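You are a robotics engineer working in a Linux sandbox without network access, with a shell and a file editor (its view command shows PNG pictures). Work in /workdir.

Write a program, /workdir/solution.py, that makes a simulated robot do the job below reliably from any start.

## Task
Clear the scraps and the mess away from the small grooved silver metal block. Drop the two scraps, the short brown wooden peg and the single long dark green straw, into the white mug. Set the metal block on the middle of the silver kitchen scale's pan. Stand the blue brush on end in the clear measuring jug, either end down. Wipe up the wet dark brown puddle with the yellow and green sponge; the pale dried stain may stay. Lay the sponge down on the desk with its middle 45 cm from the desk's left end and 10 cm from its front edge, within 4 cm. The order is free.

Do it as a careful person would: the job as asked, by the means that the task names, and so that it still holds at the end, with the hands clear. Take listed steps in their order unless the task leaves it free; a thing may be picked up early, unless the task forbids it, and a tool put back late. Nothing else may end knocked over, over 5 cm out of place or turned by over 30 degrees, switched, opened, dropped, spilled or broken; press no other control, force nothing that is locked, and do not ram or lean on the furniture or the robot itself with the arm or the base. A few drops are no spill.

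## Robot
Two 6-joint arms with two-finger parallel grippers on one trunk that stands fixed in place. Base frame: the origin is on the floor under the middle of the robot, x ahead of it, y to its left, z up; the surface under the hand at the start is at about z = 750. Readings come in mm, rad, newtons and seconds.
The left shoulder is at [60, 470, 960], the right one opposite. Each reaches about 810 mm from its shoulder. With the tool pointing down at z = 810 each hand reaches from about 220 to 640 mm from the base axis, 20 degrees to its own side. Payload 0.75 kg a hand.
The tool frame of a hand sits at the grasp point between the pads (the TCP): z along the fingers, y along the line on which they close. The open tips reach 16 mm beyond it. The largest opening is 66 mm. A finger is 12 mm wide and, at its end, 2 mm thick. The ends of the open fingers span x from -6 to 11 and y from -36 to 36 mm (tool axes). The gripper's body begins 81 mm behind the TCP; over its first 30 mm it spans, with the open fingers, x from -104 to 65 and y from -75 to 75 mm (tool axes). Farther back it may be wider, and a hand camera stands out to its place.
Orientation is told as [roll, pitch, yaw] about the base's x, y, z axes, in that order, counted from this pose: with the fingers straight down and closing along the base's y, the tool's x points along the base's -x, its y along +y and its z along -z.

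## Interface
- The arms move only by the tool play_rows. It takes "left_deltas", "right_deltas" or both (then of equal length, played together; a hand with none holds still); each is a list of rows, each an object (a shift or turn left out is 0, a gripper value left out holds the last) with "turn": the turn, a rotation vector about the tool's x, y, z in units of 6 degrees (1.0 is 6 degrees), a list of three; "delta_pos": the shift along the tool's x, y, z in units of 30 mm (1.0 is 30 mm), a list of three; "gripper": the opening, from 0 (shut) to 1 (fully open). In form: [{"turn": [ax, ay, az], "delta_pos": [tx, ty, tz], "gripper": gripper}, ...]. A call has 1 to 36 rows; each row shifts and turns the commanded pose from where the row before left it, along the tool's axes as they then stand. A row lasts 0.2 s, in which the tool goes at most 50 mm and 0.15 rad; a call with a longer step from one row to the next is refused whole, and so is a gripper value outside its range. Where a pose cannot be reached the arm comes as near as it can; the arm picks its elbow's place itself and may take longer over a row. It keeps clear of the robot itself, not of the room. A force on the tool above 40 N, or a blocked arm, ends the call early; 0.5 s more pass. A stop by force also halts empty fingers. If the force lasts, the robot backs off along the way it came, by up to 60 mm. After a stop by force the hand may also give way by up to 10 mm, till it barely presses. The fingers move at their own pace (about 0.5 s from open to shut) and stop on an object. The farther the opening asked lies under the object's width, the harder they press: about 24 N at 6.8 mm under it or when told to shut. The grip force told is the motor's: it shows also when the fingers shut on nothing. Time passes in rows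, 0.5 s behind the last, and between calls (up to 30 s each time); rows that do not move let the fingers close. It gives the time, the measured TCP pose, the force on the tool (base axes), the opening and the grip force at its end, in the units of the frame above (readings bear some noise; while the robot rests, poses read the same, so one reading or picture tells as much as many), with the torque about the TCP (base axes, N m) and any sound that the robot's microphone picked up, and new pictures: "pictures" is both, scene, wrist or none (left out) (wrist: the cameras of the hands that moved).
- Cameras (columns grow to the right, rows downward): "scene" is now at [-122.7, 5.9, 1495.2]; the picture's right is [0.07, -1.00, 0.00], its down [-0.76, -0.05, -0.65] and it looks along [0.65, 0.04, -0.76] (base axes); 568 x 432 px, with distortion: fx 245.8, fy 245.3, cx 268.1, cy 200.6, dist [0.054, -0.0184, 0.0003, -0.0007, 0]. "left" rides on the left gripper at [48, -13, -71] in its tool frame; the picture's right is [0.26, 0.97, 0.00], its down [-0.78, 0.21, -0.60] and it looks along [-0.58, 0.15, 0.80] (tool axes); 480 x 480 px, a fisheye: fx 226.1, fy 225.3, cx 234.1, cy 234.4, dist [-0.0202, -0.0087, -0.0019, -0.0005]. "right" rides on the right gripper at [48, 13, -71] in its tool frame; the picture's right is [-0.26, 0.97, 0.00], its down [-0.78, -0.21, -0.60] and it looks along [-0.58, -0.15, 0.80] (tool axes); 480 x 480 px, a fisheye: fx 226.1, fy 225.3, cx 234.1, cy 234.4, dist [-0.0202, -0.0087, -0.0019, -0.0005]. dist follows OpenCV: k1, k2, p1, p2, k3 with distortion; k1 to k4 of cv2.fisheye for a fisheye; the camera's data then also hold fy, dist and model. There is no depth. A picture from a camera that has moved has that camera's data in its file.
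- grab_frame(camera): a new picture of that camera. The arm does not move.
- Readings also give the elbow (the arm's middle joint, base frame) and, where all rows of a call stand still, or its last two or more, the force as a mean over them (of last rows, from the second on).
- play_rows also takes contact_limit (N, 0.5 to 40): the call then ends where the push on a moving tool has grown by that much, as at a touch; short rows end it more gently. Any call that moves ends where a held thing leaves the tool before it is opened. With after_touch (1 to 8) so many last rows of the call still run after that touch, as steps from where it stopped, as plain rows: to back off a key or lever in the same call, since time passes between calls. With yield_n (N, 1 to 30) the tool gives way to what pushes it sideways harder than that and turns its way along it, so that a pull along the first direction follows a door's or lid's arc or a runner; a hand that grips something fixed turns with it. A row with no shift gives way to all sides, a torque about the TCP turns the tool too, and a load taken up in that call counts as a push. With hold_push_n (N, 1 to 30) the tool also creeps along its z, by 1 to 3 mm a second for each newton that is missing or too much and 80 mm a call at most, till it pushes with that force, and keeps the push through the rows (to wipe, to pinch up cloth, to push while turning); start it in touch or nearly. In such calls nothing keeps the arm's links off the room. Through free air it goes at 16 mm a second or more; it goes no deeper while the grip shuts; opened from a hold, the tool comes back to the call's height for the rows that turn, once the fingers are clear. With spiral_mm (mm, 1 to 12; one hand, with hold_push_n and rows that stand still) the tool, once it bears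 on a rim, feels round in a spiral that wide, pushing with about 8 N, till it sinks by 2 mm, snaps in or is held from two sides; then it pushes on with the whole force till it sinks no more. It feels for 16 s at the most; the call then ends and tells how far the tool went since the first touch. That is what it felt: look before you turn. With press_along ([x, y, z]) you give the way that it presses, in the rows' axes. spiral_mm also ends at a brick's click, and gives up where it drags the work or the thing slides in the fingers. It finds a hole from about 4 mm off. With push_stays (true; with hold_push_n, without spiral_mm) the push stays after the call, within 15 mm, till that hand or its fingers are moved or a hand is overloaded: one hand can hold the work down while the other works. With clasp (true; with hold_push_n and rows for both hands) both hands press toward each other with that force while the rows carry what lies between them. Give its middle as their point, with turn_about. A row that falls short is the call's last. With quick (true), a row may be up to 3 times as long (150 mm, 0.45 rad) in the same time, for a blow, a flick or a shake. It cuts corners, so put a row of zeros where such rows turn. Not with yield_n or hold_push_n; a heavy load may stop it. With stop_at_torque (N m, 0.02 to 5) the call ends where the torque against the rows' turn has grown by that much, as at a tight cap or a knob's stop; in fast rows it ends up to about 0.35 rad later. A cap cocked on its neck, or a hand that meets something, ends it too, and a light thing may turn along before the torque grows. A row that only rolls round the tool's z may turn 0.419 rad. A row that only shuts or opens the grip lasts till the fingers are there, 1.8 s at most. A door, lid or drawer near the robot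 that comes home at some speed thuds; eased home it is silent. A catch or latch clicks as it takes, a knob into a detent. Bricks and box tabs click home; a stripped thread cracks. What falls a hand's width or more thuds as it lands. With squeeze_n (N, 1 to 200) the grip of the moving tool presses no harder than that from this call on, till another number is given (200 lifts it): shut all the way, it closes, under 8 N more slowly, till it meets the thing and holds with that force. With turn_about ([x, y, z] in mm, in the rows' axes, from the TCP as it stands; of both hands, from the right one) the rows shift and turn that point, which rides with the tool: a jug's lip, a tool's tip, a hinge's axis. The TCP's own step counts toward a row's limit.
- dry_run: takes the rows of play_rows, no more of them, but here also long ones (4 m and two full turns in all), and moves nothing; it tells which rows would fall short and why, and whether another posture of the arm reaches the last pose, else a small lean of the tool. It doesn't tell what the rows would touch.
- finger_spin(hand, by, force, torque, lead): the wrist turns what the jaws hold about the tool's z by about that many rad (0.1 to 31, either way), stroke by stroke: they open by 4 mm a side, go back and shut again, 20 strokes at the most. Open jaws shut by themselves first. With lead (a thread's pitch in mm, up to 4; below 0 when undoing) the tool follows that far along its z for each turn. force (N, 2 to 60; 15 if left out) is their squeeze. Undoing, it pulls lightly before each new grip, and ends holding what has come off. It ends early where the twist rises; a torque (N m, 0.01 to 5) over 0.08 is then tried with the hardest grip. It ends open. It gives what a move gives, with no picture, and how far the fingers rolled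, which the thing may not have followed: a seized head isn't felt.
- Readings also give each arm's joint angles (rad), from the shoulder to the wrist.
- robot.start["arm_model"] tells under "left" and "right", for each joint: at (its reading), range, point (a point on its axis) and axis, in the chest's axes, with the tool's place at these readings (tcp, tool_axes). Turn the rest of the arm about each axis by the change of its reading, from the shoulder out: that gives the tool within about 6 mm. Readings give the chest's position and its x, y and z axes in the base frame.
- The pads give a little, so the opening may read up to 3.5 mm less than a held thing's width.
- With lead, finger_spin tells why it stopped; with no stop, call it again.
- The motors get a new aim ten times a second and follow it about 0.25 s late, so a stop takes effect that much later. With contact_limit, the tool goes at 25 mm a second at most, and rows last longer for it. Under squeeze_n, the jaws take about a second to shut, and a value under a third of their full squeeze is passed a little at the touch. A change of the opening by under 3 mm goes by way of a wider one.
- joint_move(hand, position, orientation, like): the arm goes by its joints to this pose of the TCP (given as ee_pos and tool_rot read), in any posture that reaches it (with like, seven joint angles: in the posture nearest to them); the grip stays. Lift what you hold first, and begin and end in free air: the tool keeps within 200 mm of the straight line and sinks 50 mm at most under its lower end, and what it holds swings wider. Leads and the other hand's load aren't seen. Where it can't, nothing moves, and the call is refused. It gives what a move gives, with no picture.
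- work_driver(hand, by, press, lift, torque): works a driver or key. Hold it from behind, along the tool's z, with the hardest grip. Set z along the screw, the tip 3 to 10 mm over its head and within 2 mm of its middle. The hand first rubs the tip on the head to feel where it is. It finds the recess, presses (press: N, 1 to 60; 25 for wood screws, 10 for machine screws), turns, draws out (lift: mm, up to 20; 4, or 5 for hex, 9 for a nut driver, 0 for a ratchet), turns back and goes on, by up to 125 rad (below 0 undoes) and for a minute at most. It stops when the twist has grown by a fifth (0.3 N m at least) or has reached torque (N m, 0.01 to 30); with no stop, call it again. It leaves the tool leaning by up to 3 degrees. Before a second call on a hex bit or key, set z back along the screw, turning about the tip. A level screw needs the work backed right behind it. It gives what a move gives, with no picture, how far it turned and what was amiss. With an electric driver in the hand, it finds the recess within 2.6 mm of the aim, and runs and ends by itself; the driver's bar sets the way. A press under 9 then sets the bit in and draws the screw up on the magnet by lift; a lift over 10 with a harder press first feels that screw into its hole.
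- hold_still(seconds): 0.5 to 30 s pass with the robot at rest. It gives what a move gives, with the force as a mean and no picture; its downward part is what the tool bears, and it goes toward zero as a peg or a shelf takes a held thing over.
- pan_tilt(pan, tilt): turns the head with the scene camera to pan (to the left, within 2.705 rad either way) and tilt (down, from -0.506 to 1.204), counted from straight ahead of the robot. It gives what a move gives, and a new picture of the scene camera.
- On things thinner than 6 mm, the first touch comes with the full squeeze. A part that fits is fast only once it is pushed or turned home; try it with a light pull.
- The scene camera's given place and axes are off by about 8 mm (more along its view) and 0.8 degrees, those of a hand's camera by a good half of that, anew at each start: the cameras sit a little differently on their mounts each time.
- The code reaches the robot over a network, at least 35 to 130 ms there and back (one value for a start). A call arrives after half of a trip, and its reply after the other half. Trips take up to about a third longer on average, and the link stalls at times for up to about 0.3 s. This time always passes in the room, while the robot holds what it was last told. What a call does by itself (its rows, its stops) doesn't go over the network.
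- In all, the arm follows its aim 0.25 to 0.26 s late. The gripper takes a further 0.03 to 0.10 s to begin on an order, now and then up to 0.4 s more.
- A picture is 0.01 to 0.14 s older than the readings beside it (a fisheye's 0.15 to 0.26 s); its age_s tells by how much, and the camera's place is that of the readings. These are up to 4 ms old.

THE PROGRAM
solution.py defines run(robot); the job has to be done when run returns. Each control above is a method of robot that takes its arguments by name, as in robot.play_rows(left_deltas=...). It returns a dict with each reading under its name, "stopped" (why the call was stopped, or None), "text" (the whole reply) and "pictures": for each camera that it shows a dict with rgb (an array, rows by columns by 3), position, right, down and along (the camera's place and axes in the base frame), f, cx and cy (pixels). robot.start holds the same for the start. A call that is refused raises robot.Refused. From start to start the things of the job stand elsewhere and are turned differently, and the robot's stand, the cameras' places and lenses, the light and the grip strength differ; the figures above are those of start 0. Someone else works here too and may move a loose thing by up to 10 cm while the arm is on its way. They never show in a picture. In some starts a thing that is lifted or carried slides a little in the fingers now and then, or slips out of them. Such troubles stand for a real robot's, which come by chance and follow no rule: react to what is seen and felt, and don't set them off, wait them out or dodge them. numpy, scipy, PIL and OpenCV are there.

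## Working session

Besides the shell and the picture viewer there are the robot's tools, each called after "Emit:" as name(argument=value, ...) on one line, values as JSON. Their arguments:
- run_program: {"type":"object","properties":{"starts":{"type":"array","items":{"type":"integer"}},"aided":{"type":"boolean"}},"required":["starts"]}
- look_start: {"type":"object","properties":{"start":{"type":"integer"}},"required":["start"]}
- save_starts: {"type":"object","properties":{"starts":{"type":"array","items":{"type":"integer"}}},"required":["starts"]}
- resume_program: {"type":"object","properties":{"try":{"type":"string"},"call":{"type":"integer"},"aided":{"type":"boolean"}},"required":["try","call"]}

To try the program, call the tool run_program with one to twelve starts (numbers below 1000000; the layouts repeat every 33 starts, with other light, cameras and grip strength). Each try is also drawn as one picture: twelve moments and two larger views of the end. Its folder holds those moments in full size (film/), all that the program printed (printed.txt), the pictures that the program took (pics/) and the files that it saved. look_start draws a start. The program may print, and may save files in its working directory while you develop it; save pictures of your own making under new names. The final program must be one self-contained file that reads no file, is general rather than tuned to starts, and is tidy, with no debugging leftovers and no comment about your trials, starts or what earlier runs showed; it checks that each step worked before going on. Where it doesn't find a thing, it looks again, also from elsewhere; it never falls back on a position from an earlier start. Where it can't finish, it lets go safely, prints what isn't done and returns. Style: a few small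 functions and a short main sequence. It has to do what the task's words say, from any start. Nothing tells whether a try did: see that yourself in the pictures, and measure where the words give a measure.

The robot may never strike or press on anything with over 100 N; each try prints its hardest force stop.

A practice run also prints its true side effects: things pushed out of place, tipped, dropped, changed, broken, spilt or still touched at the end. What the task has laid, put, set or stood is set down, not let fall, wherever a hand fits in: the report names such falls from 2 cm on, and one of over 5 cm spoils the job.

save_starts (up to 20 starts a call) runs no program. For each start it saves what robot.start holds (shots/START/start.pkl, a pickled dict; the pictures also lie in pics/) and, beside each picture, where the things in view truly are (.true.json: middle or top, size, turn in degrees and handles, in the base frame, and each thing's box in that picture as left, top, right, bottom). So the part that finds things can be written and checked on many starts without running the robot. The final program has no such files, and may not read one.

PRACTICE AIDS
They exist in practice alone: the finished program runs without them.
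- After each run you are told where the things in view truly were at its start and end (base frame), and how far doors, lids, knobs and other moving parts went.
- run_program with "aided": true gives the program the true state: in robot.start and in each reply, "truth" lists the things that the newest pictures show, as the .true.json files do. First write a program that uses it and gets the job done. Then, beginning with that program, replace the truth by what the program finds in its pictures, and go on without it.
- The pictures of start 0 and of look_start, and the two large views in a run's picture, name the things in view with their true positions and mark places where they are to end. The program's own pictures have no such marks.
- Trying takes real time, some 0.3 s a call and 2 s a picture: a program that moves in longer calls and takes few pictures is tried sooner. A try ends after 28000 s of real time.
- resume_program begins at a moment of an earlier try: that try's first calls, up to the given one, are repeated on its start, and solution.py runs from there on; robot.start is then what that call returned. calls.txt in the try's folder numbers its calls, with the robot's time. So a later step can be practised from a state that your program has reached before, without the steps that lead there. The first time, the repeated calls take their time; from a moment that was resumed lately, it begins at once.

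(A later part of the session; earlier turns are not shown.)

Emit:
run_program(starts=[0,2,5,7,11,12], aided=true)

```text
start 0: the program ran to its end; ended at 73 s after 42 calls; force stops 0; side effects: sponge was laid on the spill, not wiped over it; picture: runs/004_start0/film.png
truly, at the start (base frame, mm): dowel middle [364.0, 25.0, 754.0], turned -90.0 degrees; mug middle [418.0, 259.0, 797.0], turned -177.0 degrees; long drinking straw middle [319.0, 218.0, 753.0], turned 20.0 degrees; aluminium offcut middle [362.0, 82.0, 760.0], turned 8.0 degrees; kitchen scale pan top [398.0, -110.0, 768.0], turned -90.0 degrees; dish brush middle [240.0, 60.0, 770.0], turned -90.0 degrees; measuring jug middle [521.0, 88.0, 822.0], turned -107.0 degrees; sponge middle [395.0, 453.0, 766.0]; desk front strip top [340.0, -450.0, 750.0], turned -90.0 degrees; dial middle [540.0, 250.0, 798.0], turned to 0.0 degrees (shut 0.0, open 355.0); kitchen timer middle [540.0, 250.0, 767.0], turned -90.0 degrees; function key middle [514.0, -392.0, 770.0], slid to -0.0 (shut 0.0, open 3.0); alt key middle [522.0, -415.0, 770.0], slid to -0.0 (shut 0.0, open 3.0)
truly, at the end (base frame, mm): dowel middle [364.0, 25.0, 754.0], turned -90.0 degrees; mug middle [418.0, 259.0, 797.0], turned -177.0 degrees; long drinking straw middle [319.0, 218.0, 753.0], turned 20.0 degrees; aluminium offcut middle [362.0, 82.0, 760.0], turned 8.0 degrees; kitchen scale pan top [398.0, -110.0, 768.0], turned -90.0 degrees; dish brush middle [240.0, 60.0, 770.0], turned -90.0 degrees; measuring jug middle [521.0, 88.0, 822.0], turned -107.0 degrees; sponge middle [395.0, 453.0, 766.0]; desk front strip top [340.0, -450.0, 750.0], turned -90.0 degrees; kitchen scale middle [380.0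, -110.0, 759.0], turned -90.0 degrees; kitchen scale tare button middle [294.0, -165.0, 769.0], slid to -0.0 (shut 0.0, open 2.0); dial middle [540.0, 250.0, 798.0], turned to 0.0 degrees (shut 0.0, open 355.0); kitchen timer middle [540.0, 250.0, 767.0], turned -90.0 degrees; short stirring straw middle [688.0, 238.0, 794.0], turned -90.0 degrees; short stirring straw middle [688.0, 262.0, 794.0], turned -90.0 degrees; straw pot middle [700.0, 250.0, 780.0], turned -90.0 degrees
truly, parts that move: dial turns from 0 (shut) to 355 (open) degrees: 0 at the start, 0 to 0 on the way, 0 at the end; function key slides from 0 (shut) to 3 (open) mm: -0 at the start, -0 to -0 on the way, -0 at the end; alt key slides from 0 (shut) to 3 (open) mm: -0 at the start, -0 to -0 on the way, -0 at the end; control key slides from 0 (shut) to 3 (open) mm: -0 at the start, -0 to -0 on the way, -0 at the end; shift key slides from 0 (shut) to 3 (open) mm: -0 at the start, -0 to -0 on the way, -0 at the end; letter z key slides from 0 (shut) to 3 (open) mm: -0 at the start, -0 to -0 on the way, -0 at the end; kitchen scale tare button slides from 0 (shut) to 2 (open) mm: -0 at the start, -0 to -0 on the way, -0 at the end; letter x key slides from 0 (shut) to 3 (open) mm: -0 at the start, -0 to -0 on the way, -0 at the end
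d [320. 130. 840.] err [ 2.9 -0.8  4.9] [-0.2 -0.4  0.1] None [2.9, -1.9, 6.3] 65.9 0.1
35.8 left go cmd [350.  60. 925.] err [ 1.2  2.7 -0.2] [ 0.3 -0.1 -0. ] None [-10.3, 16.4, -3.1] 65.9 0.0
36.8 left go cmd [350.  60. 900.] err [ 2.2 -0.9  5.9] [-0.2 -0.4  0. ] None [2.9, -2.9, 5.8] 65.9 0.1
38.0 left go cmd [350.  60. 875.] err [  0.4   2.  -12.7] [1.8 0.9 0.2] None [10.1, -14.5, -3.5] 65.9 0.0
39.0 left go cmd [350.  60. 850.] err [ 2.1 -1.   5.8] [-0.1 -0.6  0. ] None [2.4, -2.9, 6.4] 65.9 0.0
40.8 left go cmd [300. 150. 975.] err [ 1.3 -3.3 -6.6] [ 0.7 -0.   0.3] None [7.0, -12.3, -0.5] 65.9 0.1
41.8 left go cmd [300. 150. 950.] err [ 1.4 -1.2  4.9] [-0.2 -0.7  0. ] None [-0.6, -2.0, 7.9] 65.9 0.1
43.9 left go cmd [300. 150. 975.] err [0.7 0.9 0.3] [-0.4 -0.4  0.2] None [-9.4, 14.0, -4.1] 65.9 0.1
44.9 left go cmd [300. 150. 950.] err [ 1.8 -1.   4.4] [-0.5 -0.6  0.2] None [1.9, -2.3, 6.1] 65.9 0.0
46.9 left go cmd [260. 330. 945.] err [ 1.  -2.9 -1.2] [0.6 0.3 0.1] None [8.7, -7.1, 2.7] 65.9 0.0
47.9 left go cmd [260. 330. 920.] err [ 1.2 -2.3  4.3] [-0.3 -0.8  0.1] None [0.9, -2.0, 6.4] 65.9 0.1
50.3 left go cmd [330. 200. 925.] err [-0.6  2.   0.9] [-0.1 -0.1 -0.2] None [-9.5, 10.4, -3.5] 65.9 0.1
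51.3 left go cmd [330. 200. 900.] err [ 1.3 -1.9  5.7] [-0.4 -0.6  0.3] None [3.0, -1.1, 6.4] 65.9 0.1
55.0 left go cmd [ 250.  600. 1050.] err [-2.5 -1.3 -2.9] [-0.6 -0.1 -0. ] None [-7.3, -6.1, -8.4] 65.9 0.0
58.6 right go cmd [340. -30. 975.] err [ 1.4 -4.  -5.1] [-1.   0.  -0.5] None [-13.2, -21.8, -7.8] 65.9 0.0
59.6 right go cmd [340. -30. 950.] err [ 3.6 -1.   0.2] [-0.6 -0.3 -0.4] None [4.0, 5.7, 8.0] 65.9 0.0
60.8 right go cmd [330.   0. 925.] err [ 1.6 -4.8 -4.3] [-1.2  0.1 -0.6] None [-13.0, -23.2, -3.9] 65.9 0.1
61.8 right go cmd [330.   0. 900.] err [ 3.1 -1.2  1.5] [-0.5 -0.3 -0.5] None [4.1, 6.6, 6.1] 65.9 0.1
63.5 right go cmd [330.   0. 885.] err [ 2.9 -1.6  0.7] [-0.6 -0.5 -0.4] None [3.3, 7.3, 6.2] 65.9 0.0
64.5 right go cmd [330.   0. 860.] err [ 3.1 -1.6  0.3] [-0.6 -0.5 -0.2] None [4.1, 6.5, 5.3] 65.9 0.0
67.9 right go cmd [330.   0. 925.] err [  0.4  -4.  -27.6] [-2.8  0.9  0.4] None [-2.7, -4.4, -9.7] 65.9 0.0
68.9 right go cmd [330.   0. 900.] err [  1.8  -2.2 -14.7] [-1.6  0.3  0.2] None [11.1, 19.9, 3.0] 65.9 0.0
71.5 right go cmd [340.  60. 905.] err [  0.6  -4.  -25. ] [-2.9  0.9 -0.4] None [10.1, 19.7, -1.4] 65.9 0.1
72.5 right go cmd [340.  60. 880.] err [  0.9  -2.8 -12.2] [-1.6  0.2  0. ] None [8.4, 14.6, 2.8] 65.9 0.1

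start 2: the program ran to its end; ended at 71 s after 42 calls; force stops 0; side effects: sponge was laid on the spill, not wiped over it; picture: runs/004_start2/film.png
truly, at the start (base frame, mm): dowel middle [364.0, 25.0, 754.0], turned -90.0 degrees; mug middle [436.0, 251.0, 797.0], turned 84.0 degrees; long drinking straw middle [319.0, 218.0, 753.0], turned 20.0 degrees; aluminium offcut middle [340.0, 113.0, 760.0], turned 97.0 degrees; kitchen scale pan top [398.0, -110.0, 768.0], turned -90.0 degrees; dish brush middle [240.0, 60.0, 770.0], turned -90.0 degrees; measuring jug middle [598.0, 67.0, 822.0], turned -79.0 degrees; sponge middle [356.0, 450.0, 766.0]; desk front strip top [340.0, -450.0, 750.0], turned -90.0 degrees; dial middle [540.0, 250.0, 798.0], turned to 0.0 degrees (shut 0.0, open 355.0); kitchen timer middle [540.0, 250.0, 767.0], turned -90.0 degrees; short stirring straw middle [688.0, 262.0, 794.0], turned -90.0 degrees; short stirring straw middle [688.0, 238.0, 794.0], turned -90.0 degrees; function key middle [514.0, -392.0, 770.0], slid to -0.0 (shut 0.0, open 3.0); alt key middle [522.0, -415.0, 770.0], slid to -0.0 (shut 0.0, open 3.0); control key middle [505.0, -368.0, 770.0], slid to -0.0 (shut 0.0, open 3.0)
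truly, at the end (base frame, mm): dowel middle [364.0, 25.0, 754.0], turned -90.0 degrees; mug middle [436.0, 251.0, 797.0], turned 84.0 degrees; long drinking straw middle [319.0, 218.0, 753.0], turned 20.0 degrees; aluminium offcut middle [340.0, 113.0, 760.0], turned 97.0 degrees; kitchen scale pan top [398.0, -110.0, 768.0], turned -90.0 degrees; dish brush middle [240.0, 60.0, 770.0], turned -90.0 degrees; measuring jug middle [598.0, 67.0, 822.0], turned -79.0 degrees; sponge middle [356.0, 450.0, 766.0]; desk front strip top [340.0, -450.0, 750.0], turned -90.0 degrees; kitchen scale middle [380.0, -110.0, 759.0], turned -90.0 degrees; kitchen scale tare button middle [294.0, -165.0, 769.0], slid to -0.0 (shut 0.0, open 2.0); dial middle [540.0, 250.0, 798.0], turned to 0.0 degrees (shut 0.0, open 355.0); kitchen timer middle [540.0, 250.0, 767.0], turned -90.0 degrees; short stirring straw middle [688.0, 238.0, 794.0], turned -90.0 degrees; short stirring straw middle [688.0, 262.0, 794.0], turned -90.0 degrees; straw pot middle [700.0, 250.0, 780.0], turned -90.0 degrees
truly, parts that move: dial turns from 0 (shut) to 355 (open) degrees: 0 at the start, 0 to 0 on the way, 0 at the end; function key slides from 0 (shut) to 3 (open) mm: -0 at the start, -0 to -0 on the way, -0 at the end; alt key slides from 0 (shut) to 3 (open) mm: -0 at the start, -0 to -0 on the way, -0 at the end; control key slides from 0 (shut) to 3 (open) mm: -0 at the start, -0 to -0 on the way, -0 at the end; shift key slides from 0 (shut) to 3 (open) mm: -0 at the start, -0 to -0 on the way, -0 at the end; letter z key slides from 0 (shut) to 3 (open) mm: -0 at the start, -0 to -0 on the way, -0 at the end; kitchen scale tare button slides from 0 (shut) to 2 (open) mm: -0 at the start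, -0 to -0 on the way, -0 at the end; letter x key slides from 0 (shut) to 3 (open) mm: -0 at the start, -0 to -0 on the way, -0 at the end
left go cmd [320. 130. 840.] err [ 3.9 -1.7  6.8] [-0.2 -0.6  0.2] None [2.6, -3.1, 6.3] 66.0 0.0
34.9 left go cmd [350.  60. 925.] err [1.3 3.2 0.7] [ 0.3 -0.3  0.2] None [-11.3, 17.4, -3.5] 66.0 0.1
35.9 left go cmd [350.  60. 900.] err [ 3.1 -1.3  5.9] [-0.2 -0.6  0.2] None [3.9, -3.8, 5.6] 66.0 0.0
37.0 left go cmd [350.  60. 875.] err [  1.    1.5 -13.5] [1.8 0.9 0.2] None [11.1, -15.9, -3.4] 66.0 0.0
38.0 left go cmd [350.  60. 850.] err [ 2.9 -1.1  6.7] [-0.2 -0.6  0.2] None [4.2, -3.7, 5.9] 66.0 0.1
39.8 left go cmd [300. 150. 975.] err [ 1.8 -4.  -5.8] [0.7 0.1 0. ] None [8.1, -12.8, 0.1] 66.0 0.1
40.7 left go cmd [300. 150. 950.] err [ 0.4 -1.8  6.2] [-0.3 -0.6  0. ] None [1.1, -2.0, 8.4] 66.0 0.1
42.7 left go cmd [300. 150. 975.] err [1.8 1.6 0.6] [-0.2 -0.4  0.1] None [-9.0, 15.8, -5.8] 66.0 0.1
43.7 left go cmd [300. 150. 950.] err [2.5 0.2 5.9] [-0.3 -0.6  0.2] None [3.9, -3.7, 7.6] 66.0 0.1
45.6 left go cmd [260. 330. 945.] err [ 0.2 -2.5 -0.2] [ 0.4  0.3 -0.1] None [10.0, -8.2, 2.6] 66.0 0.1
46.6 left go cmd [260. 330. 920.] err [ 0.  -1.4  6.5] [-0.5 -1.   0. ] None [0.9, -1.8, 7.6] 66.0 0.1
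49.0 left go cmd [330. 200. 925.] err [-0.2  1.9  0.6] [-0.2 -0.4  0.1] None [-9.6, 11.6, -3.0] 66.0 0.0
49.9 left go cmd [330. 200. 900.] err [ 2.5 -2.4  5.9] [-0.6 -0.9  0.3] None [2.7, -1.6, 7.3] 66.0 0.2
53.5 left go cmd [ 250.  600. 1050.] err [-2.  -2.1 -3.9] [-0.7 -0.2 -0.1] None [-7.5, -6.9, -9.3] 66.0 0.1
57.0 right go cmd [340. -30. 975.] err [ 2.2 -5.3 -3. ] [-0.8  0.  -0.3] None [-12.6, -21.2, -7.1] 66.0 0.0
58.0 right go cmd [340. -30. 950.] err [ 3.1 -2.1  2.1] [-0.4 -0.2  0. ] None [3.4, 4.4, 5.9] 66.0 0.1
59.2 right go cmd [330.   0. 925.] err [ 1.4 -5.1 -2.7] [-1.1  0.  -0.4] None [-12.1, -20.8, -2.5] 66.0 0.1
60.1 right go cmd [330.   0. 900.] err [ 3.  -1.8  0.3] [-0.4 -0.4 -0.3] None [4.4, 5.5, 5.4] 66.0 0.0
61.7 right go cmd [330.   0. 885.] err [ 2.6 -1.5 -0.1] [-0.5 -0.3 -0.3] None [3.4, 6.5, 5.6] 66.0 0.0
62.7 right go cmd [330.   0. 860.] err [ 2.5 -1.3  0.4] [-0.3 -0.4  0. ] None [2.2, 4.7, 5.9] 66.0 0.1
66.3 right go cmd [330.   0. 925.] err [  1.   -4.6 -25.1] [-2.7  1.   0. ] None [-1.2, -3.2, -8.0] 66.0 0.1
67.2 right go cmd [330.   0. 900.] err [  1.   -3.2 -14.2] [-1.8  0.4 -0.1] None [10.7, 16.9, 2.2] 66.0 0.0
69.8 right go cmd [340.  60. 905.] err [  0.2  -4.1 -25. ] [-2.8  0.8 -0.2] None [12.9, 24.8, -1.7] 66.0 0.1
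70.8 right go cmd [340.  60. 880.] err [ 0.7 -1.7 -8.6] [-1.3  0.1  0. ] None [5.6, 12.5, 2.9] 66.0 0.1

start 5: the program ran to its end; ended at 69 s after 42 calls; force stops 0; side effects: sponge was laid on the spill, not wiped over it; picture: runs/004_start5/film.png
truly, at the start (base frame, mm): dowel middle [364.0, 75.0, 754.0], turned -90.0 degrees; mug middle [437.0, 277.0, 797.0], turned -2.0 degrees; long drinking straw middle [319.0, 268.0, 753.0], turned 20.0 degrees; aluminium offcut middle [432.0, 79.0, 760.0], turned 53.0 degrees; kitchen scale pan top [398.0, -60.0, 768.0], turned -90.0 degrees; dish brush middle [240.0, 110.0, 770.0], turned -90.0 degrees; measuring jug middle [608.0, 135.0, 822.0], turned 62.0 degrees; sponge middle [436.0, 465.0, 766.0]; desk front strip top [340.0, -400.0, 750.0], turned -90.0 degrees; dial middle [540.0, 300.0, 798.0], turned to 0.0 degrees (shut 0.0, open 355.0); kitchen timer middle [540.0, 300.0, 767.0], turned -90.0 degrees
truly, at the end (base frame, mm): dowel middle [364.0, 75.0, 754.0], turned -90.0 degrees; mug middle [437.0, 277.0, 797.0], turned -2.0 degrees; long drinking straw middle [319.0, 268.0, 753.0], turned 20.0 degrees; aluminium offcut middle [432.0, 79.0, 760.0], turned 53.0 degrees; kitchen scale pan top [398.0, -60.0, 768.0], turned -90.0 degrees; dish brush middle [240.0, 110.0, 770.0], turned -90.0 degrees; measuring jug middle [608.0, 135.0, 822.0], turned 62.0 degrees; sponge middle [436.0, 465.0, 766.0]; desk front strip top [340.0, -400.0, 750.0], turned -90.0 degrees; kitchen scale middle [380.0, -60.0, 759.0], turned -90.0 degrees; kitchen scale tare button middle [294.0, -115.0, 769.0], slid to -0.0 (shut 0.0, open 2.0); dial middle [540.0, 300.0, 798.0], turned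 to 0.0 degrees (shut 0.0, open 355.0); kitchen timer middle [540.0, 300.0, 767.0], turned -90.0 degrees; short stirring straw middle [688.0, 288.0, 794.0], turned -90.0 degrees; short stirring straw middle [688.0, 312.0, 794.0], turned -90.0 degrees; straw pot middle [700.0, 300.0, 780.0], turned -90.0 degrees
truly, parts that move: dial turns from 0 (shut) to 355 (open) degrees: 0 at the start, 0 to 0 on the way, 0 at the end; alt key slides from 0 (shut) to 3 (open) mm: -0 at the start, -0 to -0 on the way, -0 at the end; function key slides from 0 (shut) to 3 (open) mm: -0 at the start, -0 to -0 on the way, -0 at the end; control key slides from 0 (shut) to 3 (open) mm: -0 at the start, -0 to -0 on the way, -0 at the end; space key slides from 0 (shut) to 3 (open) mm: -0 at the start, -0 to -0 on the way, -0 at the end; letter z key slides from 0 (shut) to 3 (open) mm: -0 at the start, -0 to -0 on the way, -0 at the end; letter x key slides from 0 (shut) to 3 (open) mm: -0 at the start, -0 to -0 on the way, -0 at the end; kitchen scale tare button slides from 0 (shut) to 2 (open) mm: -0 at the start, -0 to -0 on the way, -0 at the end
840.] err [3.7 0.3 3.4] [-0.1 -0.6  0.3] None [3.2, -3.1, 7.4] 66.0 0.0
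33.4 left go cmd [350. 110. 925.] err [ 0.9  4.6 -2.1] [ 0.4 -0.3  0.1] None [-12.2, 15.6, -2.7] 66.0 0.1
34.4 left go cmd [350. 110. 900.] err [3.9 1.  2.9] [ 0.1 -0.5  0.1] None [3.4, -2.4, 7.1] 66.0 0.1
35.5 left go cmd [350. 110. 875.] err [  2.2   3.1 -14.3] [2.  0.9 0.3] None [11.6, -13.4, -4.4] 66.0 0.1
36.5 left go cmd [350. 110. 850.] err [4.2 0.6 3.7] [ 0.2 -0.6  0.1] None [2.7, -2.8, 7.5] 66.0 0.0
38.3 left go cmd [300. 200. 975.] err [ 3.8 -2.3 -8. ] [ 0.9 -0.1  0. ] None [9.6, -12.4, -0.3] 66.0 0.0
39.2 left go cmd [300. 200. 950.] err [ 2.5 -0.9  3.6] [-0.1 -0.9  0.1] None [0.3, -1.5, 8.5] 66.0 0.0
41.2 left go cmd [300. 200. 975.] err [ 0.8  1.6 -1.4] [-0.  -0.3  0.3] None [-10.8, 14.0, -3.7] 66.0 0.1
42.1 left go cmd [300. 200. 950.] err [ 2.5 -0.3  2.6] [-0.3 -0.6  0.4] None [3.1, -3.5, 7.9] 66.0 0.2
44.1 left go cmd [260. 380. 945.] err [ 2.4 -3.3 -2.6] [0.7 0.4 0.1] None [10.7, -5.8, 2.7] 66.0 0.0
45.0 left go cmd [260. 380. 920.] err [ 3.6 -0.7  3.9] [-0.  -1.   0.2] None [0.5, -1.3, 8.2] 66.0 0.1
47.4 left go cmd [330. 250. 925.] err [-0.9  3.1 -0.7] [ 0.1 -0.3  0. ] None [-11.4, 9.7, -3.4] 66.0 0.0
48.4 left go cmd [330. 250. 900.] err [ 2.7 -0.3  5.2] [-0.2 -0.7 -0. ] None [2.0, -2.2, 8.3] 66.0 0.0
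51.5 left go cmd [ 250.  600. 1050.] err [-1.6 -3.5 -3.4] [-0.4 -0.2  0.1] None [-8.6, -6.2, -8.5] 66.0 0.0
55.5 right go cmd [340.  20. 975.] err [ 0.4 -2.2 -7.8] [-1.2 -0.2 -0.3] None [-11.7, -20.3, -5.8] 66.0 0.1
56.4 right go cmd [340.  20. 950.] err [  1.3  -1.1 -26.4] [-2.8  0.7 -0. ] None [20.0, 33.5, 3.6] 66.0 0.0
57.6 right go cmd [330.  50. 925.] err [ 1.6 -6.1 -5.2] [-1.  -0.2 -1.8] None [-2.3, -6.3, 2.6] 66.0 0.0
58.5 right go cmd [330.  50. 900.] err [  0.5  -8.7 -25.4] [-2.6  0.6 -1.7] None [16.8, 33.2, 0.0] 66.0 0.1
60.2 right go cmd [330.  50. 885.] err [  0.8  -8.7 -23.4] [-2.6  0.6 -1.6] None [17.0, 32.8, 0.7] 66.0 0.1
61.2 right go cmd [330.  50. 860.] err [ -0.2 -10.2 -23.9] [-2.7  0.6 -1.6] None [18.1, 33.3, -1.3] 66.0 0.1
64.5 right go cmd [330.  50. 925.] err [ 0.9 -6.  -6.2] [-1.1 -0.2 -0.9] None [-8.2, -16.8, -2.2] 66.0 0.1
65.5 right go cmd [330.  50. 900.] err [  0.7  -7.1 -25.5] [-2.8  0.7 -1.2] None [14.2, 27.4, -0.6] 66.0 0.0
68.1 right go cmd [340. 110. 905.] err [  1.6  -8.3 -29.4] [-3.1  0.9 -1.8] None [16.3, 35.3, 0.5] 66.0 0.1
69.0 right go cmd [340. 110. 880.] err [  1.2  -9.2 -25.7] [-2.7  0.7 -1.5] None [15.3, 30.6, -0.8] 66.0 0.0

start 7: the program ran to its end; ended at 75 s after 42 calls; force stops 0; side effects: sponge was laid on the spill, not wiped over it; picture: runs/004_start7/film.png
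truly, at the start (base frame, mm): dowel middle [364.0, 75.0, 754.0], turned -90.0 degrees; mug middle [440.0, 338.0, 797.0], turned 90.0 degrees; long drinking straw middle [319.0, 268.0, 753.0], turned 20.0 degrees; aluminium offcut middle [374.0, 156.0, 760.0], turned -36.0 degrees; kitchen scale pan top [398.0, -60.0, 768.0], turned -90.0 degrees; dish brush middle [240.0, 110.0, 770.0], turned -90.0 degrees; measuring jug middle [595.0, 103.0, 822.0], turned 104.0 degrees; sponge middle [472.0, 483.0, 766.0]; desk front strip top [340.0, -400.0, 750.0], turned -90.0 degrees; dial middle [540.0, 300.0, 798.0], turned to 0.0 degrees (shut 0.0, open 355.0)
truly, at the end (base frame, mm): dowel middle [364.0, 75.0, 754.0], turned -90.0 degrees; mug middle [440.0, 338.0, 797.0], turned 90.0 degrees; long drinking straw middle [319.0, 268.0, 753.0], turned 20.0 degrees; aluminium offcut middle [374.0, 156.0, 760.0], turned -36.0 degrees; kitchen scale pan top [398.0, -60.0, 768.0], turned -90.0 degrees; dish brush middle [240.0, 110.0, 770.0], turned -90.0 degrees; measuring jug middle [595.0, 103.0, 822.0], turned 104.0 degrees; sponge middle [472.0, 483.0, 766.0]; desk front strip top [340.0, -400.0, 750.0], turned -90.0 degrees; kitchen scale middle [380.0, -60.0, 759.0], turned -90.0 degrees; kitchen scale tare button middle [294.0, -115.0, 769.0], slid to -0.0 (shut 0.0, open 2.0); dial middle [540.0, 300.0, 798.0], turned to 0.0 degrees (shut 0.0, open 355.0); kitchen timer middle [540.0, 300.0, 767.0], turned -90.0 degrees; short stirring straw middle [688.0, 288.0, 794.0], turned -90.0 degrees; short stirring straw middle [688.0, 312.0, 794.0], turned -90.0 degrees; straw pot middle [700.0, 300.0, 780.0], turned -90.0 degrees
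truly, parts that move: dial turns from 0 (shut) to 355 (open) degrees: 0 at the start, 0 to 0 on the way, 0 at the end; function key slides from 0 (shut) to 3 (open) mm: -0 at the start, -0 to -0 on the way, -0 at the end; alt key slides from 0 (shut) to 3 (open) mm: -0 at the start, -0 to -0 on the way, -0 at the end; control key slides from 0 (shut) to 3 (open) mm: -0 at the start, -0 to -0 on the way, -0 at the end; space key slides from 0 (shut) to 3 (open) mm: -0 at the start, -0 to -0 on the way, -0 at the end; letter z key slides from 0 (shut) to 3 (open) mm: -0 at the start, -0 to -0 on the way, -0 at the end; letter x key slides from 0 (shut) to 3 (open) mm: -0 at the start, -0 to -0 on the way, -0 at the end; kitchen scale tare button slides from 0 (shut) to 2 (open) mm: -0 at the start, -0 to -0 on the way, -0 at the end
md [320. 180. 840.] err [4.2 0.6 4. ] [-0.2 -0.6  0.3] None [1.8, -1.3, 5.2] 66.0 0.1
37.0 left go cmd [350. 110. 925.] err [ 0.6  4.6 -0.7] [ 0.2 -0.2  0.1] None [-9.3, 12.0, -2.2] 66.0 0.1
38.0 left go cmd [350. 110. 900.] err [2.6 2.1 3.5] [-0.1 -0.5  0.1] None [2.4, -2.0, 5.9] 66.0 0.1
39.3 left go cmd [350. 110. 875.] err [  1.2   2.7 -11.7] [1.6 1.1 0.1] None [9.3, -9.8, -4.5] 66.0 0.0
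40.3 left go cmd [350. 110. 850.] err [3.  0.  4.4] [-0.  -0.2  0.1] None [2.5, -1.5, 5.5] 66.0 0.1
42.2 left go cmd [300. 200. 975.] err [ 2.2 -1.6 -5.2] [ 0.5  0.  -0.1] None [7.7, -9.9, -0.5] 66.0 0.1
43.2 left go cmd [300. 200. 950.] err [0.8 0.5 4.4] [-0.1 -0.6 -0.1] None [0.4, -0.9, 6.0] 66.0 0.0
45.3 left go cmd [300. 200. 975.] err [0.9 2.1 0.2] [-0.5 -0.2  0.3] None [-8.4, 12.0, -3.7] 66.0 0.0
46.4 left go cmd [300. 200. 950.] err [ 1.7 -0.2  3.3] [-0.1 -0.3  0.2] None [2.3, -1.0, 5.0] 66.0 0.0
48.5 left go cmd [260. 380. 945.] err [ 0.8 -0.9 -2.1] [ 0.4  0.4 -0.1] None [8.6, -4.9, 2.8] 66.0 0.0
49.5 left go cmd [260. 380. 920.] err [ 1.1 -0.2  2.8] [-0.2 -0.7  0. ] None [-0.2, -2.1, 6.1] 66.0 0.0
52.1 left go cmd [330. 250. 925.] err [-0.4  2.2 -0.2] [-0.1 -0.1  0.1] None [-9.4, 8.2, -2.3] 66.0 0.1
53.1 left go cmd [330. 250. 900.] err [ 2.8 -0.7  4.2] [-0.4 -0.5  0.2] None [1.8, -0.5, 5.1] 66.0 0.1
56.4 left go cmd [ 250.  600. 1050.] err [-1.3 -2.6 -3.8] [-0.7 -0.4  0.1] None [-6.1, -4.7, -7.4] 66.0 0.0
60.5 right go cmd [340.  20. 975.] err [ 1.1 -2.4 -7.4] [-1.5  0.2 -0.3] None [-8.7, -18.0, -4.3] 66.0 0.1
61.6 right go cmd [340.  20. 950.] err [  0.8  -2.5 -24.5] [-2.9  1.1 -0.2] None [-4.0, -6.4, -7.6] 66.0 0.0
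62.9 right go cmd [330.  50. 925.] err [ 4.6 -6.6  2.2] [-0.3 -0.7 -2.8] None [-0.5, -0.7, 3.4] 66.0 0.1
64.0 right go cmd [330.  50. 900.] err [  1.9 -11.  -21.2] [-2.7  0.6 -2.7] None [-3.9, -8.8, -6.2] 66.0 0.1
65.6 right go cmd [330.  50. 885.] err [  3.6  -8.5 -12.3] [-1.8  0.  -2.9] None [11.7, 23.1, 2.7] 66.0 0.0
66.7 right go cmd [330.  50. 860.] err [ 3.5 -7.9 -7.2] [-1.4 -0.1 -2.8] None [9.4, 15.6, 3.6] 66.0 0.0
70.2 right go cmd [330.  50. 925.] err [ 2.8 -5.7 -0.8] [-0.4 -0.4 -2.4] None [-1.6, -3.2, 1.8] 66.0 0.0
71.3 right go cmd [330.  50. 900.] err [  0.6 -10.3 -18.9] [-2.7  0.6 -2.4] None [-6.0, -11.9, -7.5] 66.0 0.1
74.0 right go cmd [340. 110. 905.] err [  2.3 -10.1 -28.3] [-3.   0.8 -2.6] None [10.0, 20.4, -3.1] 66.0 0.1
75.1 right go cmd [340. 110. 880.] err [  2.5  -9.6 -18.6] [-2.3  0.5 -2.3] None [11.6, 24.7, 1.1] 66.0 0.1

start 11: the program ran to its end; ended at 73 s after 42 calls; force stops 0; side effects: sponge was laid on the spill, not wiped over it; picture: runs/004_start11/film.png
truly, at the start (base frame, mm): dowel middle [364.0, 25.0, 754.0], turned -90.0 degrees; mug middle [401.0, 260.0, 797.0], turned -92.0 degrees; long drinking straw middle [319.0, 218.0, 753.0], turned 20.0 degrees; aluminium offcut middle [314.0, 120.0, 760.0], turned 65.0 degrees; kitchen scale pan top [398.0, -110.0, 768.0], turned -90.0 degrees; dish brush middle [240.0, 60.0, 770.0], turned -90.0 degrees; measuring jug middle [528.0, 86.0, 822.0], turned 149.0 degrees; sponge middle [514.0, 393.0, 766.0]; desk front strip top [340.0, -450.0, 750.0], turned -90.0 degrees; kitchen scale middle [380.0, -110.0, 759.0], turned -90.0 degrees; kitchen scale tare button middle [294.0, -165.0, 769.0], slid to -0.0 (shut 0.0, open 2.0); dial middle [540.0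, 250.0, 798.0], turned to 0.0 degrees (shut 0.0, open 355.0)
truly, at the end (base frame, mm): dowel middle [364.0, 25.0, 754.0], turned -90.0 degrees; mug middle [401.0, 260.0, 797.0], turned -92.0 degrees; long drinking straw middle [319.0, 218.0, 753.0], turned 20.0 degrees; aluminium offcut middle [314.0, 120.0, 760.0], turned 65.0 degrees; kitchen scale pan top [398.0, -110.0, 768.0], turned -90.0 degrees; dish brush middle [240.0, 60.0, 770.0], turned -90.0 degrees; measuring jug middle [528.0, 86.0, 822.0], turned 149.0 degrees; sponge middle [514.0, 393.0, 766.0]; desk front strip top [340.0, -450.0, 750.0], turned -90.0 degrees; kitchen scale middle [380.0, -110.0, 759.0], turned -90.0 degrees; kitchen scale tare button middle [294.0, -165.0, 769.0], slid to -0.0 (shut 0.0, open 2.0); dial middle [540.0, 250.0, 798.0], turned to 0.0 degrees (shut 0.0, open 355.0); kitchen timer middle [540.0, 250.0, 767.0], turned -90.0 degrees; short stirring straw middle [688.0, 238.0, 794.0], turned -90.0 degrees; short stirring straw middle [688.0, 262.0, 794.0], turned -90.0 degrees; straw pot middle [700.0, 250.0, 780.0], turned -90.0 degrees
truly, parts that move: kitchen scale tare button slides from 0 (shut) to 2 (open) mm: -0 at the start, -0 to -0 on the way, -0 at the end; dial turns from 0 (shut) to 355 (open) degrees: 0 at the start, 0 to 0 on the way, 0 at the end; control key slides from 0 (shut) to 3 (open) mm: -0 at the start, -0 to -0 on the way, -0 at the end; function key slides from 0 (shut) to 3 (open) mm: -0 at the start, -0 to -0 on the way, -0 at the end; alt key slides from 0 (shut) to 3 (open) mm: -0 at the start, -0 to -0 on the way, -0 at the end; shift key slides from 0 (shut) to 3 (open) mm: -0 at the start, -0 to -0 on the way, -0 at the end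; letter z key slides from 0 (shut) to 3 (open) mm: -0 at the start, -0 to -0 on the way, -0 at the end; letter x key slides from 0 (shut) to 3 (open) mm: -0 at the start, -0 to -0 on the way, -0 at the end
1.8] 66.0 0.1
35.7 left go cmd [320. 130. 840.] err [2.8 0.9 4.7] [ 0.  -0.6  0.1] None [1.9, -2.0, 5.9] 66.0 0.0
37.1 left go cmd [350.  60. 925.] err [2.  2.3 1.9] [ 0.4 -0.4 -0. ] None [-9.4, 15.9, -1.4] 66.0 0.0
38.0 left go cmd [350.  60. 900.] err [ 3.8 -0.8  6.6] [ 0.2 -0.6  0. ] None [1.6, -3.0, 5.6] 66.0 0.1
39.2 left go cmd [350.  60. 875.] err [  2.    3.1 -13.2] [2.1 1.  0.1] None [10.3, -13.7, -4.7] 66.0 0.2
40.1 left go cmd [350.  60. 850.] err [3.4 0.1 3.7] [ 0.3 -0.3 -0. ] None [2.0, -0.9, 5.0] 66.0 0.0
41.9 left go cmd [300. 150. 975.] err [ 2.4 -2.7 -7.8] [0.9 0.2 0. ] None [7.0, -11.3, -0.9] 66.0 0.1
42.9 left go cmd [300. 150. 950.] err [0.2 0.5 3.1] [-0.2 -0.4  0. ] None [0.2, -1.8, 7.0] 66.0 0.0
44.8 left go cmd [300. 150. 975.] err [ 0.6  1.8 -0.7] [ 0.  -0.4  0.1] None [-9.1, 13.9, -3.7] 66.0 0.2
45.8 left go cmd [300. 150. 950.] err [ 1.8 -0.3  3.7] [ 0.  -0.7 -0. ] None [1.4, -2.1, 5.6] 66.0 0.1
47.8 left go cmd [260. 330. 945.] err [ 1.5 -2.8 -2. ] [ 0.7  0.2 -0.2] None [7.6, -7.0, 1.2] 66.0 0.0
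48.7 left go cmd [260. 330. 920.] err [ 1.9 -1.5  3.9] [-0.2 -0.9 -0.2] None [-0.4, -1.2, 7.1] 66.0 0.0
51.1 left go cmd [330. 200. 925.] err [0.  3.5 1.2] [ 0.4 -0.2 -0.4] None [-7.8, 9.6, -2.1] 66.0 0.1
52.0 left go cmd [330. 200. 900.] err [1.9 0.4 4.4] [ 0.2 -0.4 -0.3] None [2.1, -0.9, 6.1] 66.0 0.1
55.6 left go cmd [ 250.  600. 1050.] err [-1.3 -1.2 -2.9] [-0.5 -0.4 -0.2] None [-6.0, -5.8, -6.8] 66.0 0.1
59.4 right go cmd [340. -30. 975.] err [ 0.3 -3.9  4.1] [ 0.7 -0.3 -0.4] None [-12.0, -19.9, -6.3] 66.0 0.1
60.3 right go cmd [340. -30. 950.] err [ 0.9 -0.5  9.6] [ 1.  -0.4 -0.2] None [1.6, 3.4, 6.4] 66.0 0.1
61.5 right go cmd [330.   0. 925.] err [ 0.6 -2.5  6.2] [ 0.3 -0.2 -0.7] None [-11.9, -22.0, -4.6] 66.0 0.1
62.5 right go cmd [330.   0. 900.] err [2.  0.4 9.5] [ 0.7 -0.4 -0.4] None [2.4, 3.8, 5.4] 66.0 0.1
64.1 right go cmd [330.   0. 885.] err [ 1.6  1.  10.2] [ 0.9 -0.4 -0.2] None [2.6, 3.1, 6.5] 66.0 0.1
65.1 right go cmd [330.   0. 860.] err [ 1.9  0.9 10.5] [ 0.9 -0.4 -0.1] None [1.8, 3.6, 5.3] 66.0 0.2
68.5 right go cmd [330.   0. 925.] err [ -0.5  -2.7 -18.2] [-1.6  1.   0.4] None [-0.3, -0.1, -8.2] 66.0 0.1
69.4 right go cmd [330.   0. 900.] err [ 0.1 -1.7 -7.8] [-0.7  0.4  0.3] None [10.6, 18.6, 1.1] 66.0 0.0
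72.4 right go cmd [340.  60. 905.] err [ -0.3  -2.4 -16.6] [-1.4  0.7 -0.1] None [11.5, 20.3, -1.9] 66.0 0.1
73.4 right go cmd [340.  60. 880.] err [1.2 0.9 2.9] [ 0.1 -0.1 -0.1] None [4.9, 10.1, 3.4] 66.0 0.0

start 12: the program ran to its end; ended at 74 s after 42 calls; force stops 0; side effects: sponge was laid on the spill, not wiped over it; picture: runs/004_start12/film.png
truly, at the start (base frame, mm): dowel middle [364.0, -25.0, 754.0], turned -90.0 degrees; mug middle [505.0, 297.0, 797.0], turned -164.0 degrees; long drinking straw middle [319.0, 168.0, 753.0], turned 20.0 degrees; aluminium offcut middle [370.0, 53.0, 760.0], turned 39.0 degrees; kitchen scale pan top [398.0, -160.0, 768.0], turned -90.0 degrees; dish brush middle [240.0, 10.0, 770.0], turned -90.0 degrees; measuring jug middle [524.0, 65.0, 822.0], turned 177.0 degrees; sponge middle [333.0, 397.0, 766.0]; desk front strip top [340.0, -500.0, 750.0], turned -90.0 degrees; dial middle [540.0, 200.0, 798.0], turned to 0.0 degrees (shut 0.0, open 355.0); kitchen scale middle [380.0, -160.0, 759.0], turned -90.0 degrees; kitchen scale tare button middle [294.0, -215.0, 769.0], slid to -0.0 (shut 0.0, open 2.0); kitchen timer middle [540.0, 200.0, 767.0], turned -90.0 degrees
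truly, at the end (base frame, mm): dowel middle [364.0, -25.0, 754.0], turned -90.0 degrees; mug middle [505.0, 297.0, 797.0], turned -164.0 degrees; long drinking straw middle [319.0, 168.0, 753.0], turned 20.0 degrees; aluminium offcut middle [370.0, 53.0, 760.0], turned 39.0 degrees; kitchen scale pan top [398.0, -160.0, 768.0], turned -90.0 degrees; dish brush middle [240.0, 10.0, 770.0], turned -90.0 degrees; measuring jug middle [524.0, 65.0, 822.0], turned 177.0 degrees; sponge middle [333.0, 397.0, 766.0]; desk front strip top [340.0, -500.0, 750.0], turned -90.0 degrees; kitchen scale middle [380.0, -160.0, 759.0], turned -90.0 degrees; kitchen scale tare button middle [294.0, -215.0, 769.0], slid to -0.0 (shut 0.0, open 2.0); dial middle [540.0, 200.0, 798.0], turned to 0.0 degrees (shut 0.0, open 355.0); kitchen timer middle [540.0, 200.0, 767.0], turned -90.0 degrees; short stirring straw middle [688.0, 188.0, 794.0], turned -90.0 degrees; short stirring straw middle [688.0, 212.0, 794.0], turned -90.0 degrees; short stirring straw middle [712.0, 188.0, 794.0], turned -90.0 degrees
truly, parts that move: dial turns from 0 (shut) to 355 (open) degrees: 0 at the start, 0 to 0 on the way, 0 at the end; kitchen scale tare button slides from 0 (shut) to 2 (open) mm: -0 at the start, -0 to -0 on the way, -0 at the end; control key slides from 0 (shut) to 3 (open) mm: -0 at the start, -0 to -0 on the way, -0 at the end; function key slides from 0 (shut) to 3 (open) mm: -0 at the start, -0 to -0 on the way, -0 at the end; alt key slides from 0 (shut) to 3 (open) mm: -0 at the start, -0 to -0 on the way, -0 at the end; shift key slides from 0 (shut) to 3 (open) mm: -0 at the start, -0 to -0 on the way, -0 at the end; caps lock key slides from 0 (shut) to 3 (open) mm: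 -0 at the start, -0 to -0 on the way, -0 at the end; letter a key slides from 0 (shut) to 3 (open) mm: -0 at the start, -0 to -0 on the way, -0 at the end
9.2, 0.2] 66.0 0.0
36.2 left go cmd [320.  80. 840.] err [4.5 0.4 5.4] [-0.2 -0.5  0.3] None [1.4, -2.4, 4.8] 66.0 0.0
37.6 left go cmd [350.  10. 925.] err [1.9 3.8 0. ] [ 0.1 -0.3  0. ] None [-11.2, 18.5, -3.4] 66.0 0.1
38.6 left go cmd [350.  10. 900.] err [3.8 0.8 4.8] [-0.1 -0.4  0. ] None [2.6, -3.3, 5.6] 66.0 0.1
39.7 left go cmd [350.  10. 875.] err [  1.7   3.2 -15.9] [1.9 1.1 0.1] None [10.3, -15.6, -4.4] 66.0 0.1
40.7 left go cmd [350.  10. 850.] err [3.5 0.2 5. ] [-0.1 -0.3  0.1] None [1.1, -4.0, 5.8] 66.0 0.0
42.5 left go cmd [300. 100. 975.] err [ 1.9 -1.3 -8.3] [0.7 0.1 0. ] None [6.6, -11.7, -1.0] 66.0 0.1
43.4 left go cmd [300. 100. 950.] err [ 1.2 -0.1  6.1] [-0.4 -0.5  0. ] None [1.1, -0.1, 6.1] 66.0 0.1
45.4 left go cmd [300. 100. 975.] err [1.3 1.6 1.5] [-0.4 -0.4  0.1] None [-11.1, 16.4, -4.2] 66.0 0.1
46.4 left go cmd [300. 100. 950.] err [ 3.2 -0.3  5.4] [-0.3 -0.5  0.1] None [2.8, -2.7, 4.8] 66.0 0.1
48.3 left go cmd [260. 280. 945.] err [ 2.2 -1.9 -2.2] [ 0.8  0.3 -0.1] None [7.4, -7.8, 1.0] 66.0 0.0
49.3 left go cmd [260. 280. 920.] err [ 2.2 -1.   4.6] [-0.4 -0.8  0. ] None [-0.2, -1.3, 6.3] 66.0 0.0
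51.6 left go cmd [330. 150. 925.] err [-0.1  3.3  1.8] [ 0.1 -0.3 -0.3] None [-8.1, 9.6, -2.5] 66.0 0.2
52.6 left go cmd [330. 150. 900.] err [1.6 0.4 5.7] [-0.4 -0.6  0.2] None [1.8, -1.4, 5.3] 66.0 0.0
56.6 left go cmd [ 250.  600. 1050.] err [-1.7 -1.5 -3.3] [-0.8 -0.4  0.2] None [-6.8, -5.0, -6.4] 66.0 0.0
59.9 right go cmd [340. -80. 975.] err [-0.8 -3.2  5.1] [ 0.5 -0.1 -0.5] None [-10.6, -15.5, -5.0] 66.0 0.0
61.1 right go cmd [340. -80. 950.] err [ 1.  -0.6  9.3] [ 0.8 -0.4 -0.3] None [2.2, 2.3, 5.8] 66.0 0.0
62.2 right go cmd [330. -50. 925.] err [ 0.7 -3.8  5.5] [ 0.3 -0.  -0.5] None [-9.6, -16.6, -1.2] 66.0 0.1
63.2 right go cmd [330. -50. 900.] err [ 2.6 -0.4  9. ] [ 0.9 -0.5 -0.3] None [2.6, 3.3, 5.5] 66.0 0.1
64.8 right go cmd [330. -50. 885.] err [1.6 0.7 8.2] [ 0.9 -0.3 -0.5] None [-2.7, -2.8, 3.7] 66.0 0.0
65.7 right go cmd [330. -50. 860.] err [1.4 0.6 9.4] [ 0.9 -0.3 -0.3] None [1.1, 2.8, 6.8] 66.0 0.1
69.1 right go cmd [330. -50. 925.] err [ -0.8  -2.6 -17. ] [-1.5  1.2  0.3] None [0.3, -0.2, -8.9] 66.0 0.0
70.1 right go cmd [330. -50. 900.] err [ 1.   0.3 -0.5] [-0.1  0.2  0.2] None [6.8, 9.1, 3.2] 66.0 0.1
72.7 right go cmd [340.  10. 905.] err [ -0.3  -2.  -14.2] [-1.3  1.  -0.3] None [9.0, 17.1, -2.3] 66.0 0.0
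73.7 right go cmd [340.  10. 880.] err [1.4 0.9 5. ] [ 0.4  0.  -0.2] None [3.7, 5.7, 4.2] 66.0 0.0
```

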